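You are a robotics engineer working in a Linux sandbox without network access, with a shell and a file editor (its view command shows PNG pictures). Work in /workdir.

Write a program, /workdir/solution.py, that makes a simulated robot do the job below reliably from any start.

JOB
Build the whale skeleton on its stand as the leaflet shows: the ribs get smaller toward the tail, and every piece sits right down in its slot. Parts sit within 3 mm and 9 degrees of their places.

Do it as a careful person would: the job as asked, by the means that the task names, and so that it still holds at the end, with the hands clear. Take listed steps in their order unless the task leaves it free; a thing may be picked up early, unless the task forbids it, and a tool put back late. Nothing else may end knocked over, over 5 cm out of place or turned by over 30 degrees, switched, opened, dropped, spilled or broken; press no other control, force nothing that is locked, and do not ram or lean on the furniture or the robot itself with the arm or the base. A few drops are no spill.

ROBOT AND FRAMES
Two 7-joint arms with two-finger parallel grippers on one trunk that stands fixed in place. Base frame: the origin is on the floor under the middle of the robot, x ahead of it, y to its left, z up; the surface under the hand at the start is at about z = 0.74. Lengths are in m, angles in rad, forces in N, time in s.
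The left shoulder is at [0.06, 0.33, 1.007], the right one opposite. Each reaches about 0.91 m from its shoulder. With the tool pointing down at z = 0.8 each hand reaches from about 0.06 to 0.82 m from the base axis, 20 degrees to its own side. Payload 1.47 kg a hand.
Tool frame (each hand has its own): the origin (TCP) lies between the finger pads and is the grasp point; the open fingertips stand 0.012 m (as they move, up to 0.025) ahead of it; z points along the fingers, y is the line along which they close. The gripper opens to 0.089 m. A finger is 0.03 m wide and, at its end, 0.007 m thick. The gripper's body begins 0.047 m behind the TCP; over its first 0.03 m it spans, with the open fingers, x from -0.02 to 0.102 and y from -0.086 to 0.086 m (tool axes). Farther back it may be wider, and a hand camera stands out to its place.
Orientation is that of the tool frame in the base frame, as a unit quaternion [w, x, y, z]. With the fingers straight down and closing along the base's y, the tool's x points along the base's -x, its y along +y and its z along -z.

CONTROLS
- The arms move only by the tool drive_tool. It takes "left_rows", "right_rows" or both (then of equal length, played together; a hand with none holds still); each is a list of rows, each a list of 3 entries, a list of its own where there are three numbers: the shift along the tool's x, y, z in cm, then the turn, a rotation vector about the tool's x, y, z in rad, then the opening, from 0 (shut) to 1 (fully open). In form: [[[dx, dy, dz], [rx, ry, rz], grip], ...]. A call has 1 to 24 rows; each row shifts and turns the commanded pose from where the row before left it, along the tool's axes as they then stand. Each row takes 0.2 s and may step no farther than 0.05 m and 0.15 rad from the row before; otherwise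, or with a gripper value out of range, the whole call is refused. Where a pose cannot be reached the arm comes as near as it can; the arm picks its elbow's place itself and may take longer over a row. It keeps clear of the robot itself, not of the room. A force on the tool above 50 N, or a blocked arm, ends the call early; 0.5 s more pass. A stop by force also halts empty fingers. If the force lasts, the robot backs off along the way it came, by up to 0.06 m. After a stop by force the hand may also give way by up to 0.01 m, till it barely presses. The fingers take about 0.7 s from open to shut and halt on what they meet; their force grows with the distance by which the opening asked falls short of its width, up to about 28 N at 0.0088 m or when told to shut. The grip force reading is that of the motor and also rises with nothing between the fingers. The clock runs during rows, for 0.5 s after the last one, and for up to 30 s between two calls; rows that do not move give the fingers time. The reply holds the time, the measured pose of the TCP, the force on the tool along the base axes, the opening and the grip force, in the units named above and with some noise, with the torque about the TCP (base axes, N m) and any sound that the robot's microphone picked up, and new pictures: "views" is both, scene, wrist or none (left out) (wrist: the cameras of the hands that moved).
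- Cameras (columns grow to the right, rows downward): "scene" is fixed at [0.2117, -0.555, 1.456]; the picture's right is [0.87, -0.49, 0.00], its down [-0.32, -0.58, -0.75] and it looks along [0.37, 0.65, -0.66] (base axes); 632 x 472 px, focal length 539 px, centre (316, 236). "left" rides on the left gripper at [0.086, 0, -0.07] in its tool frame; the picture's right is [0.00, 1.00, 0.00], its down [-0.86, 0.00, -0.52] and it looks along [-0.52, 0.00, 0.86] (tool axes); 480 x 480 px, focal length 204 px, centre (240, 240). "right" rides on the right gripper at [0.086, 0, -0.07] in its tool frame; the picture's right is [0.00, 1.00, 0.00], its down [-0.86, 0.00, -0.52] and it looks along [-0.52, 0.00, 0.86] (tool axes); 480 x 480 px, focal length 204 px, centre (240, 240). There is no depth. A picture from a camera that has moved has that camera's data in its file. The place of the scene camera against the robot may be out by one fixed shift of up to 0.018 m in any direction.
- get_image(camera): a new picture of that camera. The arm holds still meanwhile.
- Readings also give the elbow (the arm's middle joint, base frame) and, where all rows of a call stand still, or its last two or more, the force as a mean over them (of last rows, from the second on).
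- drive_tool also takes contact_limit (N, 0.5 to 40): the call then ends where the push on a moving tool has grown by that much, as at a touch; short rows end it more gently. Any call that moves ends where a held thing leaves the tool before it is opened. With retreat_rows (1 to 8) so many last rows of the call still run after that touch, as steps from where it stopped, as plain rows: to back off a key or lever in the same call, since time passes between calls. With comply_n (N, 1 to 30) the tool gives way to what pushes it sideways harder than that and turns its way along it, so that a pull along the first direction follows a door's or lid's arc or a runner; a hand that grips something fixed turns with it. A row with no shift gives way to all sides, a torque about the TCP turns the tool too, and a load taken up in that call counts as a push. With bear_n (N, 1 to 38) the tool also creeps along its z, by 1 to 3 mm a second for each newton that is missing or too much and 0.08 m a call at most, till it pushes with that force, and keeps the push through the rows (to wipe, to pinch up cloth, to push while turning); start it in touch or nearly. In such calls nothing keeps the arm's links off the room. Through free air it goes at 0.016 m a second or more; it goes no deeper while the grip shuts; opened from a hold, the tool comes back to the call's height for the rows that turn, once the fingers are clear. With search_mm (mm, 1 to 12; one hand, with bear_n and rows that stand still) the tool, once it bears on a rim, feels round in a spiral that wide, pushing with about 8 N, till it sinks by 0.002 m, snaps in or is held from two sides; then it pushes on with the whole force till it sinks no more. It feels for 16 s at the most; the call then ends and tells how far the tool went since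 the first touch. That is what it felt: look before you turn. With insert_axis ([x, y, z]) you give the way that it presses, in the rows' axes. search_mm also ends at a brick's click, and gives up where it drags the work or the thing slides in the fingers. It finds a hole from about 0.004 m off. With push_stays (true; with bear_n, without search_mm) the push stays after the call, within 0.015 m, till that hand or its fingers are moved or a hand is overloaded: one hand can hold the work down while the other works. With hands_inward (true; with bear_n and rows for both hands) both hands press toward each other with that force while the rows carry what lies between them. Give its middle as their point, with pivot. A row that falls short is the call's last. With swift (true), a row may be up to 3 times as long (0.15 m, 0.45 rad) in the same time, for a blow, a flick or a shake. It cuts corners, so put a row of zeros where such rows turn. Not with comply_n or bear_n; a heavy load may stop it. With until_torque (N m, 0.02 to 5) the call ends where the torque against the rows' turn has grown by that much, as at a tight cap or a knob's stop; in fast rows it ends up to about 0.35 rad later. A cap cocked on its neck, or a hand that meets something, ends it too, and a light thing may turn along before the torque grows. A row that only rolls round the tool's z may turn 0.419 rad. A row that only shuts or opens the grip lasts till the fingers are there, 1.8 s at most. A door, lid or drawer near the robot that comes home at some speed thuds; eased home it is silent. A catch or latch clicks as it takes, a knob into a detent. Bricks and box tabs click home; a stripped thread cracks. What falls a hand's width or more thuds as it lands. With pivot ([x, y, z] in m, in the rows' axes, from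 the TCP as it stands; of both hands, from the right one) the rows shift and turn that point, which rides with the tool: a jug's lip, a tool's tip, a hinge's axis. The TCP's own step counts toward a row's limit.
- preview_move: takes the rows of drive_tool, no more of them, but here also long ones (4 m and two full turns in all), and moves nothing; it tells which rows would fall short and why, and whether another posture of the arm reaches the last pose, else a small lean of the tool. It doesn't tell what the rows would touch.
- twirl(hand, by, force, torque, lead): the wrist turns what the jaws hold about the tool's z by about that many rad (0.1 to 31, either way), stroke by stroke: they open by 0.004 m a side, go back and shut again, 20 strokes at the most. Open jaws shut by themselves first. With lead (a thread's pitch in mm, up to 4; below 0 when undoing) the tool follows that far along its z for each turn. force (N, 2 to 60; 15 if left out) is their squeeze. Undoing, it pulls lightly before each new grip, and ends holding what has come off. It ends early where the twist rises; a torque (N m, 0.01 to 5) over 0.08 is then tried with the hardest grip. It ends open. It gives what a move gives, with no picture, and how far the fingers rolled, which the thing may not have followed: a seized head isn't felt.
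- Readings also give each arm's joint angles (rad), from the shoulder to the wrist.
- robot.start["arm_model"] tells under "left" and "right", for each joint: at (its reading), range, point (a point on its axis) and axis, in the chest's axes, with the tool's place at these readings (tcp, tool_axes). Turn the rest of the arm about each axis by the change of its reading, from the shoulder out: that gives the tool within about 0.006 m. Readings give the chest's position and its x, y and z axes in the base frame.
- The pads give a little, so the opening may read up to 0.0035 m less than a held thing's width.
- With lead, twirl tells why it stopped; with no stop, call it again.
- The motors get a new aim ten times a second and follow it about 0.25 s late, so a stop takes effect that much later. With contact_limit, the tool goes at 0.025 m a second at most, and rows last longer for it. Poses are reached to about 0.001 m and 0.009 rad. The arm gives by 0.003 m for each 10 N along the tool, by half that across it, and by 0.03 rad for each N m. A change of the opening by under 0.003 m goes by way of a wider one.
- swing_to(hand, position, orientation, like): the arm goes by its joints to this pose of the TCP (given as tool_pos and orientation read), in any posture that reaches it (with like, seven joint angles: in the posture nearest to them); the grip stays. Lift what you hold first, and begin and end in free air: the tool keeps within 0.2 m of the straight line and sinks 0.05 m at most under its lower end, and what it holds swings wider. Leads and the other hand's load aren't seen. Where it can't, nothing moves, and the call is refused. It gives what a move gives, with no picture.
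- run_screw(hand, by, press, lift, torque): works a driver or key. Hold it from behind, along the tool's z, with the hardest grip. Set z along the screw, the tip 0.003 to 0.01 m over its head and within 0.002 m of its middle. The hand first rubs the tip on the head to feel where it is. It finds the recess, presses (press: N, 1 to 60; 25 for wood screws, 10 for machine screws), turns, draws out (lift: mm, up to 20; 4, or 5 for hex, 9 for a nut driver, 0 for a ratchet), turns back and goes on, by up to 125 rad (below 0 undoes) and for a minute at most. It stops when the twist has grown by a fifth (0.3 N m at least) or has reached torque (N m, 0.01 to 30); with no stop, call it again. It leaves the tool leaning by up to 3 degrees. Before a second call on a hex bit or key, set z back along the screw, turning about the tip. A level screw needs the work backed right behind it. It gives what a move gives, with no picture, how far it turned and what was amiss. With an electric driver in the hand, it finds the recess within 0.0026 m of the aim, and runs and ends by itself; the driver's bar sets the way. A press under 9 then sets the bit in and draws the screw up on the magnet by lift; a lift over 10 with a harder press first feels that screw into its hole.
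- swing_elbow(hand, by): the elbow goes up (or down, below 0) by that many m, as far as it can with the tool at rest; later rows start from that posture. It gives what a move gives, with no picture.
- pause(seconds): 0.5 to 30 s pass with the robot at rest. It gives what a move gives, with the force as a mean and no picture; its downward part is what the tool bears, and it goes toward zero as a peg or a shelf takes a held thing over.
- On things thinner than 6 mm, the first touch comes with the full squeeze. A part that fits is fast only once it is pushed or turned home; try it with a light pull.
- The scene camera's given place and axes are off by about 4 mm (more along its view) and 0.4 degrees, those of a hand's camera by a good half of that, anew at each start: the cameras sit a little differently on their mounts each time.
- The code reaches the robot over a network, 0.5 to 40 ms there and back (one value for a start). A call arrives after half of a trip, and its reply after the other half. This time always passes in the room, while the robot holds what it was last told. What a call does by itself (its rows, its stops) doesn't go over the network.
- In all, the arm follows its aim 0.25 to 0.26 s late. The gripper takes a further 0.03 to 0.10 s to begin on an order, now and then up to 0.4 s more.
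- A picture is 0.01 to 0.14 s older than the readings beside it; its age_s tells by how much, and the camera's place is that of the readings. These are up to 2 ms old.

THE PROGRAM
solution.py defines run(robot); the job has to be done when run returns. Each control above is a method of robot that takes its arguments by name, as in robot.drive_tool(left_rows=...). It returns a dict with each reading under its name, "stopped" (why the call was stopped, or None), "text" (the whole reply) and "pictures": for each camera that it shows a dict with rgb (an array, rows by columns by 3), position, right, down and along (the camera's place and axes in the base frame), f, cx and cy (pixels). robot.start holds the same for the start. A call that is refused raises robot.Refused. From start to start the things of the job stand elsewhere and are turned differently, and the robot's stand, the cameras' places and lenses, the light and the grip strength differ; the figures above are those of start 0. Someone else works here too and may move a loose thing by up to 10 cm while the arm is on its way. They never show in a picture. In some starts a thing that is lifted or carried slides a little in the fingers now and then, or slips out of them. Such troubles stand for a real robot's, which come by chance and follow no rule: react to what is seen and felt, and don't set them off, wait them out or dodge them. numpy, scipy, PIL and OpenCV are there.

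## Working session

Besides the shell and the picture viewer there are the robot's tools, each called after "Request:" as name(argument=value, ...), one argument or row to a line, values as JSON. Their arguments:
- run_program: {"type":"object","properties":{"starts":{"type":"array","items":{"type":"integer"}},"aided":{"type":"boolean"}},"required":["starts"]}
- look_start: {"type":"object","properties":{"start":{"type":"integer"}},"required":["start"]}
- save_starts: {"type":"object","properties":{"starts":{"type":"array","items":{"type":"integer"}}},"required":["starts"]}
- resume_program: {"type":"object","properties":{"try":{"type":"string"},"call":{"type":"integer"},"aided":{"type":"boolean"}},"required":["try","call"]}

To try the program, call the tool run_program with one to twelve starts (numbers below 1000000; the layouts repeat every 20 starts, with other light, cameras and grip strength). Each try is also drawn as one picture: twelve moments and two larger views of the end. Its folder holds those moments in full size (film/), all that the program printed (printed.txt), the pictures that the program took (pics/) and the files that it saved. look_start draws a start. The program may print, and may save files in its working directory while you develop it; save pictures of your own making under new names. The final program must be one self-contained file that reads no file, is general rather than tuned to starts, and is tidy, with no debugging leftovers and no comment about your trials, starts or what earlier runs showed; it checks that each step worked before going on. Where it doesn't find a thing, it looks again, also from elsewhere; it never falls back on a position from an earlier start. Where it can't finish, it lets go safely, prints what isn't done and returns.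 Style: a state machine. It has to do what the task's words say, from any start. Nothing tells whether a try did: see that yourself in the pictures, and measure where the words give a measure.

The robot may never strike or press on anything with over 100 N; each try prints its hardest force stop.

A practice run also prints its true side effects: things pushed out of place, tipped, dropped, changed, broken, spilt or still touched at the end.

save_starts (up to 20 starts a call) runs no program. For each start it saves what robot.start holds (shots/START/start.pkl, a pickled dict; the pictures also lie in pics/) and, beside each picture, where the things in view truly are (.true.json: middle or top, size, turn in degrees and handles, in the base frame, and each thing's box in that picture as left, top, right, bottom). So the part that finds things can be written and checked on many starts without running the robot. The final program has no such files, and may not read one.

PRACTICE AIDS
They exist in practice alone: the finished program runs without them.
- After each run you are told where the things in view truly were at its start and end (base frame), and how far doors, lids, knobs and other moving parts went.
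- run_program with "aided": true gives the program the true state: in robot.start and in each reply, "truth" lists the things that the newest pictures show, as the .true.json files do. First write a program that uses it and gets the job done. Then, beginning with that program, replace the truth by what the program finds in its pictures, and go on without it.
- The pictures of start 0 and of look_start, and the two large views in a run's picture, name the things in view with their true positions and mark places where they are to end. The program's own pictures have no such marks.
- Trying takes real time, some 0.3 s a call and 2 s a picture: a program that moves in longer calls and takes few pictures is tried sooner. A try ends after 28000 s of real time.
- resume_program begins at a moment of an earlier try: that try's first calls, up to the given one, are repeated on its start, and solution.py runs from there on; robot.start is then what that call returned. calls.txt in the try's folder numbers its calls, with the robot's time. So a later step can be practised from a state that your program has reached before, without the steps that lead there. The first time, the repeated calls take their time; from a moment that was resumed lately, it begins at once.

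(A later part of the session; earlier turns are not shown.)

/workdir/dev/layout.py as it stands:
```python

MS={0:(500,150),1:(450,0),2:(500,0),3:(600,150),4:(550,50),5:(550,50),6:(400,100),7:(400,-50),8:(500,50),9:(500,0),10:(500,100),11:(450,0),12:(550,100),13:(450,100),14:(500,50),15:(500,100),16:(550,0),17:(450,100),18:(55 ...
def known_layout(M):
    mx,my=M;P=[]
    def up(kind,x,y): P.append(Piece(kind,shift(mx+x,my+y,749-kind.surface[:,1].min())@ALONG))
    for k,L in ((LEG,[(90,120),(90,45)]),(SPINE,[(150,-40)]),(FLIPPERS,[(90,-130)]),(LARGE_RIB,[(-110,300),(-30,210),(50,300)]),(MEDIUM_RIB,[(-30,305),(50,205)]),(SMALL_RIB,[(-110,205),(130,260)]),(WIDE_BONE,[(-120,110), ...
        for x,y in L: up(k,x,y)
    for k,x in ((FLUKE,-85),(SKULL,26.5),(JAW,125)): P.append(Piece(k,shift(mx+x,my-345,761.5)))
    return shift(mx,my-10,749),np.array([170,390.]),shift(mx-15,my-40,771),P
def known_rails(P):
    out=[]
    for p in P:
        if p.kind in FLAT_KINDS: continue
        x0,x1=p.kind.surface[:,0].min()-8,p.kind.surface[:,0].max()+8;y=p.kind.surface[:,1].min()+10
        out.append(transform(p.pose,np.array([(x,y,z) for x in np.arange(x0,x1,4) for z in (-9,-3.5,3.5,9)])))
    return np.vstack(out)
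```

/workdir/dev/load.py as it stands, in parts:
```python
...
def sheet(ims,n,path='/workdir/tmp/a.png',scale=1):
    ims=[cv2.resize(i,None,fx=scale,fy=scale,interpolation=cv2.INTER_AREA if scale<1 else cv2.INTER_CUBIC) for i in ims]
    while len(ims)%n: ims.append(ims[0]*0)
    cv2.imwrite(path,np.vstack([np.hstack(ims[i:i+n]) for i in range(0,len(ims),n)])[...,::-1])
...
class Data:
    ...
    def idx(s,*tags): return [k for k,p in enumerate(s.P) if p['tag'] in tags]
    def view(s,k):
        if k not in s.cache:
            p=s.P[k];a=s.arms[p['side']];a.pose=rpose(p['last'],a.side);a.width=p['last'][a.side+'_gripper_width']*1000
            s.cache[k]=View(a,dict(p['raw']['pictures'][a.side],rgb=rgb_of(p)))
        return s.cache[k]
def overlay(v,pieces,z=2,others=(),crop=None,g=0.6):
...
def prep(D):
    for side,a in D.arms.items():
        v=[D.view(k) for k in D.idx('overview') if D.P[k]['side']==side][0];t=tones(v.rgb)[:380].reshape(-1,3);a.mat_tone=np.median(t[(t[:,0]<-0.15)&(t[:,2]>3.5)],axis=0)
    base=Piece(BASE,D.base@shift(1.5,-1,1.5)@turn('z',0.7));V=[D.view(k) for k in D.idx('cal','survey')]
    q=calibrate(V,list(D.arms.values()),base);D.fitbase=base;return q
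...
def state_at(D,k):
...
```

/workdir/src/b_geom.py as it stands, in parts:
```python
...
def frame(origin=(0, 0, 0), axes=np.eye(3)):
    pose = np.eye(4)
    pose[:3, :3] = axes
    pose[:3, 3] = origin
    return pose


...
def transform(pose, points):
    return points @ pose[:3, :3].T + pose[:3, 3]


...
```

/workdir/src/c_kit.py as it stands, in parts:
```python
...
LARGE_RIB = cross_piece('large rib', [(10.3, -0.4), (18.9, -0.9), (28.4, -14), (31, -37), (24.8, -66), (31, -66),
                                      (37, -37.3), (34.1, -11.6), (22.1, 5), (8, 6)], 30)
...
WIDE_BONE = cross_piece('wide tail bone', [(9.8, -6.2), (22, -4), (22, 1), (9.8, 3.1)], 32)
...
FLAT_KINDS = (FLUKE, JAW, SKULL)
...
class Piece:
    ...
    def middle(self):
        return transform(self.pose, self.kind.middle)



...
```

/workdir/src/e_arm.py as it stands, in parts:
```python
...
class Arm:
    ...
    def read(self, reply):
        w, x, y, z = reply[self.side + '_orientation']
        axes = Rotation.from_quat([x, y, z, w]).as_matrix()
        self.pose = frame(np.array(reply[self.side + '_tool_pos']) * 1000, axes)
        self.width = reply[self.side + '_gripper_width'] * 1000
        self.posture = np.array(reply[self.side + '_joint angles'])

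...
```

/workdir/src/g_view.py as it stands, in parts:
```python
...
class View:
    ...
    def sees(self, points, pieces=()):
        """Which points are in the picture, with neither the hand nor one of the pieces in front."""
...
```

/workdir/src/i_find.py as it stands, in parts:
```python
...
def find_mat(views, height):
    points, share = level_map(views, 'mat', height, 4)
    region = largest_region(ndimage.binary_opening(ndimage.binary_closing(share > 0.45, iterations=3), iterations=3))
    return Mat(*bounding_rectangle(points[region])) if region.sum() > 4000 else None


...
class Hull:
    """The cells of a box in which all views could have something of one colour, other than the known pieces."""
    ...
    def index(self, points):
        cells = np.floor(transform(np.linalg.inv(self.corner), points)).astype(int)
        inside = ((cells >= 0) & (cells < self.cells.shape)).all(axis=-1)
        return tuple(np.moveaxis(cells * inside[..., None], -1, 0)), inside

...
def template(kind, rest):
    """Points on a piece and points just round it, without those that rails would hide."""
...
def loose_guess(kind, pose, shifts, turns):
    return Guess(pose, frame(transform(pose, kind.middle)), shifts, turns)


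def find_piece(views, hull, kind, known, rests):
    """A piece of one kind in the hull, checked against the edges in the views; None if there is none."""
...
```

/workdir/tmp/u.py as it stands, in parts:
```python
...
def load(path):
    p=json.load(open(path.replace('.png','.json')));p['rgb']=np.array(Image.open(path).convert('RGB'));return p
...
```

View /workdir/tmp/a.png

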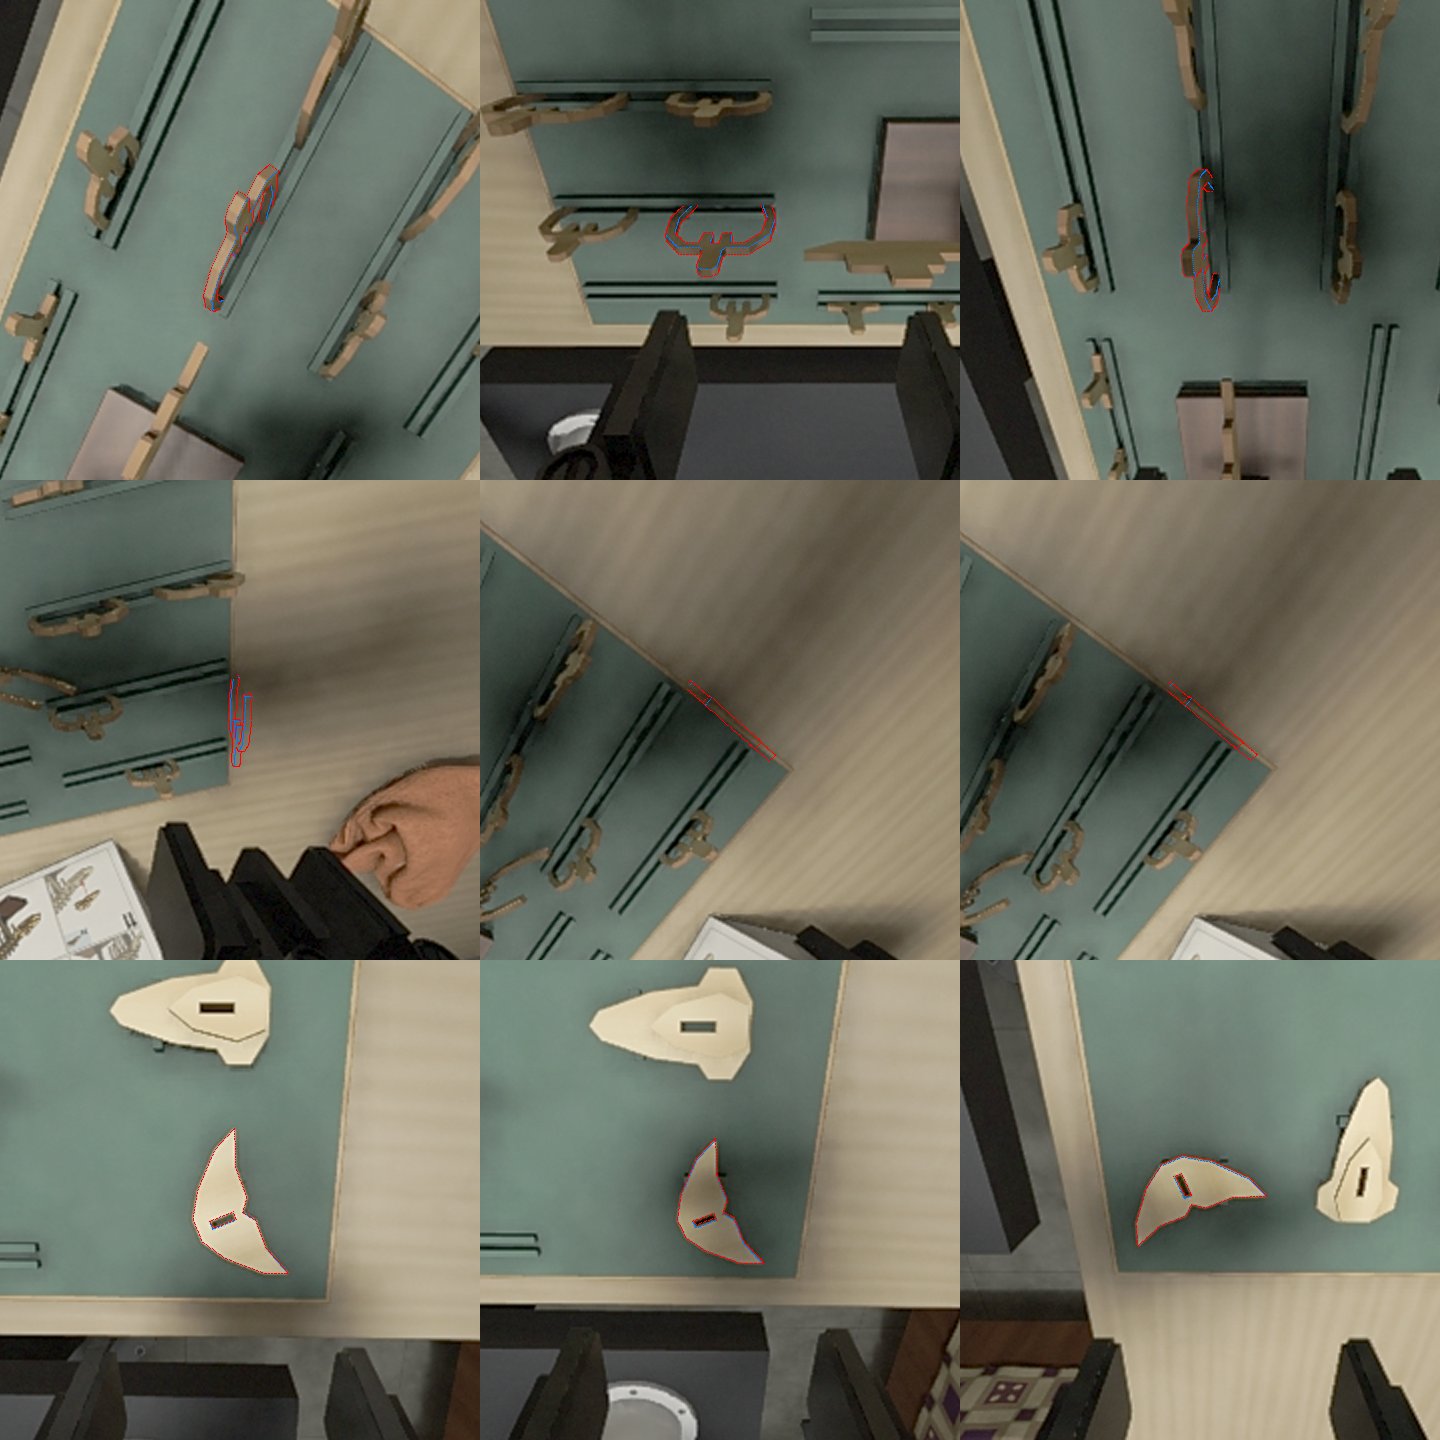

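```bash
cd /workdir; cat > tmp/v9.py <<'E'
exec(open('/workdir/dev/load.py').read())
D=Data('013_start7');prep(D);mat=find_mat([D.view(k) for k in D.idx('cal','survey')],749);ims=[]
known,cur,note=state_at(D,68);print(cur.middle)
for k in range(68,73):
    v=D.view(k);print(k,v.eye,Fit([v],cur.kind,loose_guess(cur.kind,cur.pose,(4,4,.1),(.1,.1,3)),known).__dict__['deviation'])
for kind,at,rng in ((LARGE_RIB,(407,98,780),range(73,160)),(WIDE_BONE,(303,-121,756),range(120,160))):
    known,cur,note=state_at(D,159);known=[p for p in known+[cur] if p.kind not in FLAT_KINDS]
    V=[];
    for k in rng:
        v=D.view(k)
        if D.P[k]['tag'] in('top','hover','final','done') and v.sees(np.array([at],float),known)[0] and np.linalg.norm(v.eye-at)<330 and all(np.linalg.norm(v.eye-w.eye)>40 for w in V): V.append(v)
    V=V[:6];print(len(V));t=time.time()
    H=Hull(V,'wood',mat,frame([*at[:2],749]),np.array([150,150.]),130,known)
    f=find_piece(V,H,kind,known,[STANDING,LYING,LEANING,ANYHOW]);print(f and f.middle,time.time()-t)
    ims+=[overlay(v,[f] if f else [],2,known,crop=480) for v in V[:3]]
sheet(ims,3)
E
python3 tmp/v9.py
```

```text
[370.   255.02 790.83]
68 [ 310.6   117.16 1102.06] [-0.29  0.14  0.   -0.    0.   -0.  ]
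69 [ 317.04  202.93 1107.33] [ 0.12  0.46 -0.    0.    0.   -0.  ]
70 [ 318.99  202.33 1108.84] [-0.08  0.07 -0.    0.    0.   -0.  ]
71 [ 318.9   202.38 1108.8 ] [-0.13  0.38  0.   -0.    0.   -0.  ]
72 [ 318.89  202.28 1108.79] [-0.11 -0.07 -0.    0.    0.   -0.  ]
6
      dbg large rib 0 0 0.78 618 0.12 [369.61 160.08 815.19]
[369.56 160.12 801.04] 2.173802137374878
6
      dbg wide tail bone 0 0 0.3 403 0.09 [ 294.   -115.09  762.27]
      dbg wide tail bone 0 0 0.16 361 0.05 [ 301.88 -119.7   762.12]
      dbg wide tail bone 0 0 0.2 178 0.0 [ 247.35 -261.87  762.89]
      dbg wide tail bone 0 0 0.02 153 0.0 [ 243.59 -254.12  762.47]
      dbg wide tail bone 0 22.0 0.97 621 0.15 [ 295.59 -116.31  758.74]
      dbg wide tail bone 0 22.0 0.94 622 0.19 [ 295.25 -116.1   757.84]
      dbg wide tail bone 0 22.0 0.21 609 0.21 [ 297.76 -115.93  759.19]
      dbg wide tail bone 0 22.0 0.97 617 0.16 [ 295.59 -116.39  758.65]
[ 300.55 -119.13  758.28] 4.997068166732788
```

View /workdir/tmp/a.png

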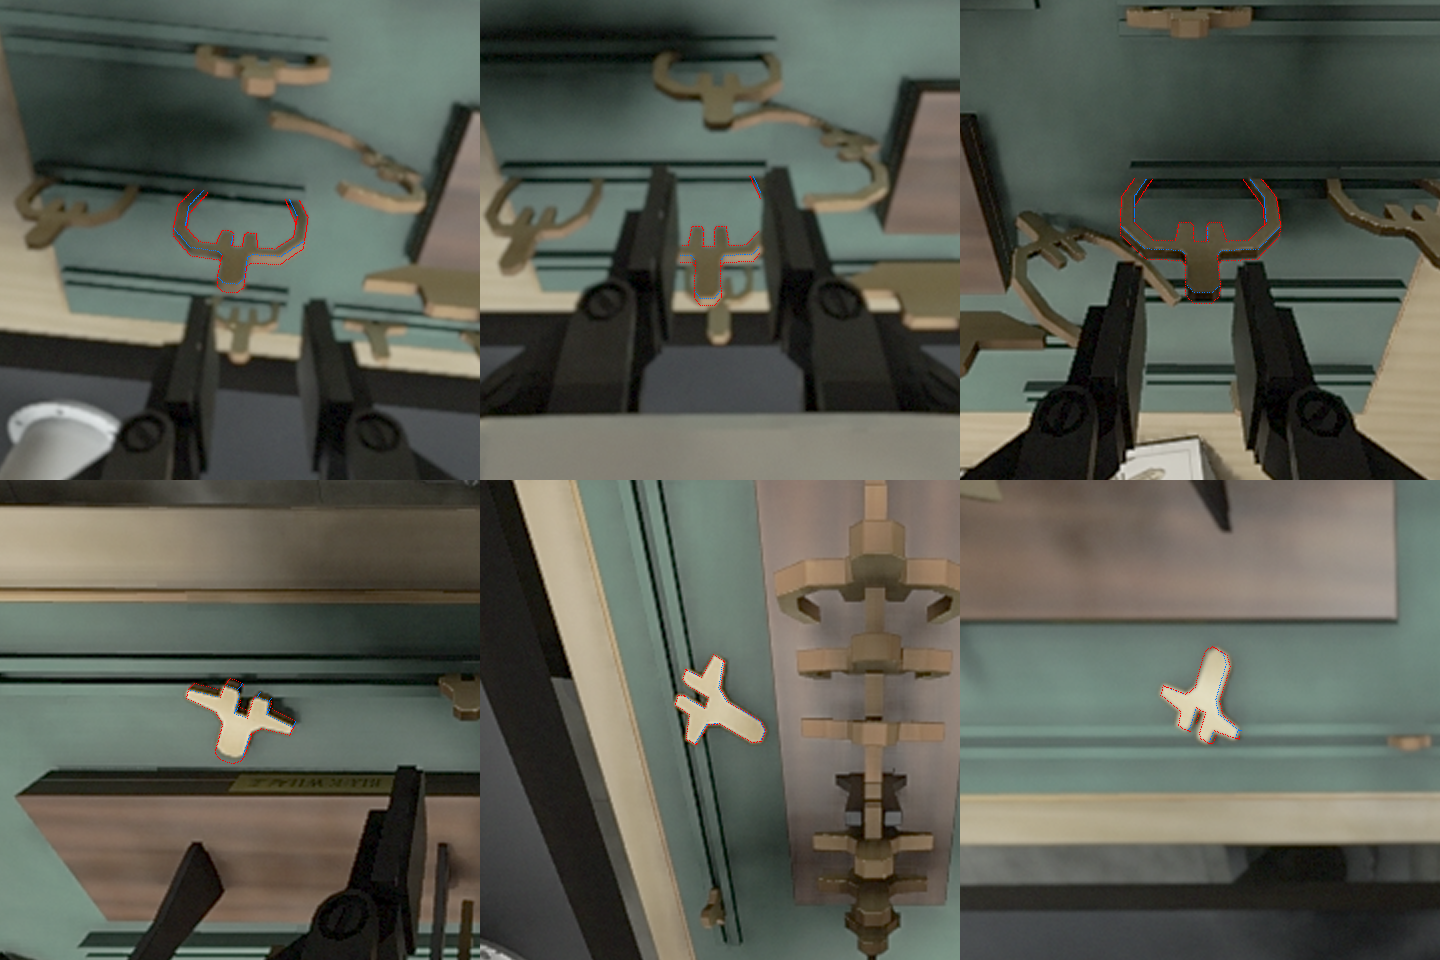

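```bash
cd /workdir; cat > tmp/v9.py <<'E'
exec(open('/workdir/dev/load.py').read())
D=Data('013_start7');prep(D);mat=find_mat([D.view(k) for k in D.idx('cal','survey')],749);ims=[]
known,cur,note=state_at(D,68);V=[D.view(k) for k in range(68,73)]
H=Hull(V,'wood',mat,frame([*cur.middle[:2],749]),np.array([150,150.]),130,known)
i,o=template(cur.kind,STANDING);sm=ndimage.gaussian_filter(H.cells,.6);print((H.cells>.5).sum(),[sm[H.index(transform(cur.pose,x))[0]].mean() for x in (i,o)])
ims.append(cv2.resize((H.cells.max(2)*255).astype(np.uint8)[...,None].repeat(3,2),(480,480)));ims+=[overlay(v,[cur],1) for v in V[:2]]
for kind,at,rng in ((LARGE_RIB,(407,98,780),range(73,160)),):
    known,cur,note=state_at(D,159);known=[p for p in known+[cur] if p.kind not in FLAT_KINDS]+[D.pieces[5]]
    V=[];
    for k in rng:
        v=D.view(k)
        if D.P[k]['tag'] in('top','hover','final','done') and v.sees(np.array([at],float),known)[0] and np.linalg.norm(v.eye-at)<330 and all(np.linalg.norm(v.eye-w.eye)>40 for w in V): V.append(v)
    V=V[:6];print(len(V));t=time.time()
    H=Hull(V,'wood',mat,frame([*at[:2],749]),np.array([150,150.]),130,known)
    f=find_piece(V,H,kind,known,[STANDING,LYING,LEANING,ANYHOW]);print(f and f.middle,time.time()-t)
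    ims+=[overlay(v,[f] if f else [],2,known,crop=480) for v in V[:3]]
sheet(ims,3)
E
python3 tmp/v9.py
```

```text
20493 [np.float32(0.1267624), np.float32(0.014703909)]
6
      dbg large rib 0 0 0.08 704 0.0 [405.58 106.47 814.87]
      dbg large rib 0 0 0.06 726 0.0 [406.55 103.46 813.89]
      dbg large rib 0 0 0.02 743 0.0 [411.28 101.41 815.55]
      dbg large rib 0 0 0.01 666 0.04 [377.14  95.75 815.23]
      dbg large rib 0 22.0 0.08 858 0.05 [396.41 139.69 759.  ]
      dbg large rib 0 22.0 -0.06 1053 0.03 [393.38  74.79 766.44]
      dbg large rib 0 22.0 -0.02 1007 0.07 [393.53  71.24 769.14]
      dbg large rib 0 22.0 0.04 953 0.0 [391.69  93.06 764.94]
      dbg large rib 15 22.0 0.08 904 0.0 [394.22 140.53 760.74]
      dbg large rib 15 22.0 0.12 794 0.11 [393.93 136.93 752.12]
      dbg large rib 15 22.0 0.08 888 0.0 [396.53 142.78 771.78]
      dbg large rib 15 22.0 0.08 909 0.06 [393.   137.39 758.27]
      dbg large rib 80 150 0.83 854 0.0 [401.57  83.73 769.66]
      dbg large rib 80 150 0.56 827 0.0 [400.39  84.72 769.33]
      dbg large rib 80 150 0.82 855 0.0 [401.56  83.75 769.66]
      dbg large rib 80 150 0.82 859 0.0 [401.56  83.77 769.66]
[405.62  94.37 778.04] 10.981135129928589
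```

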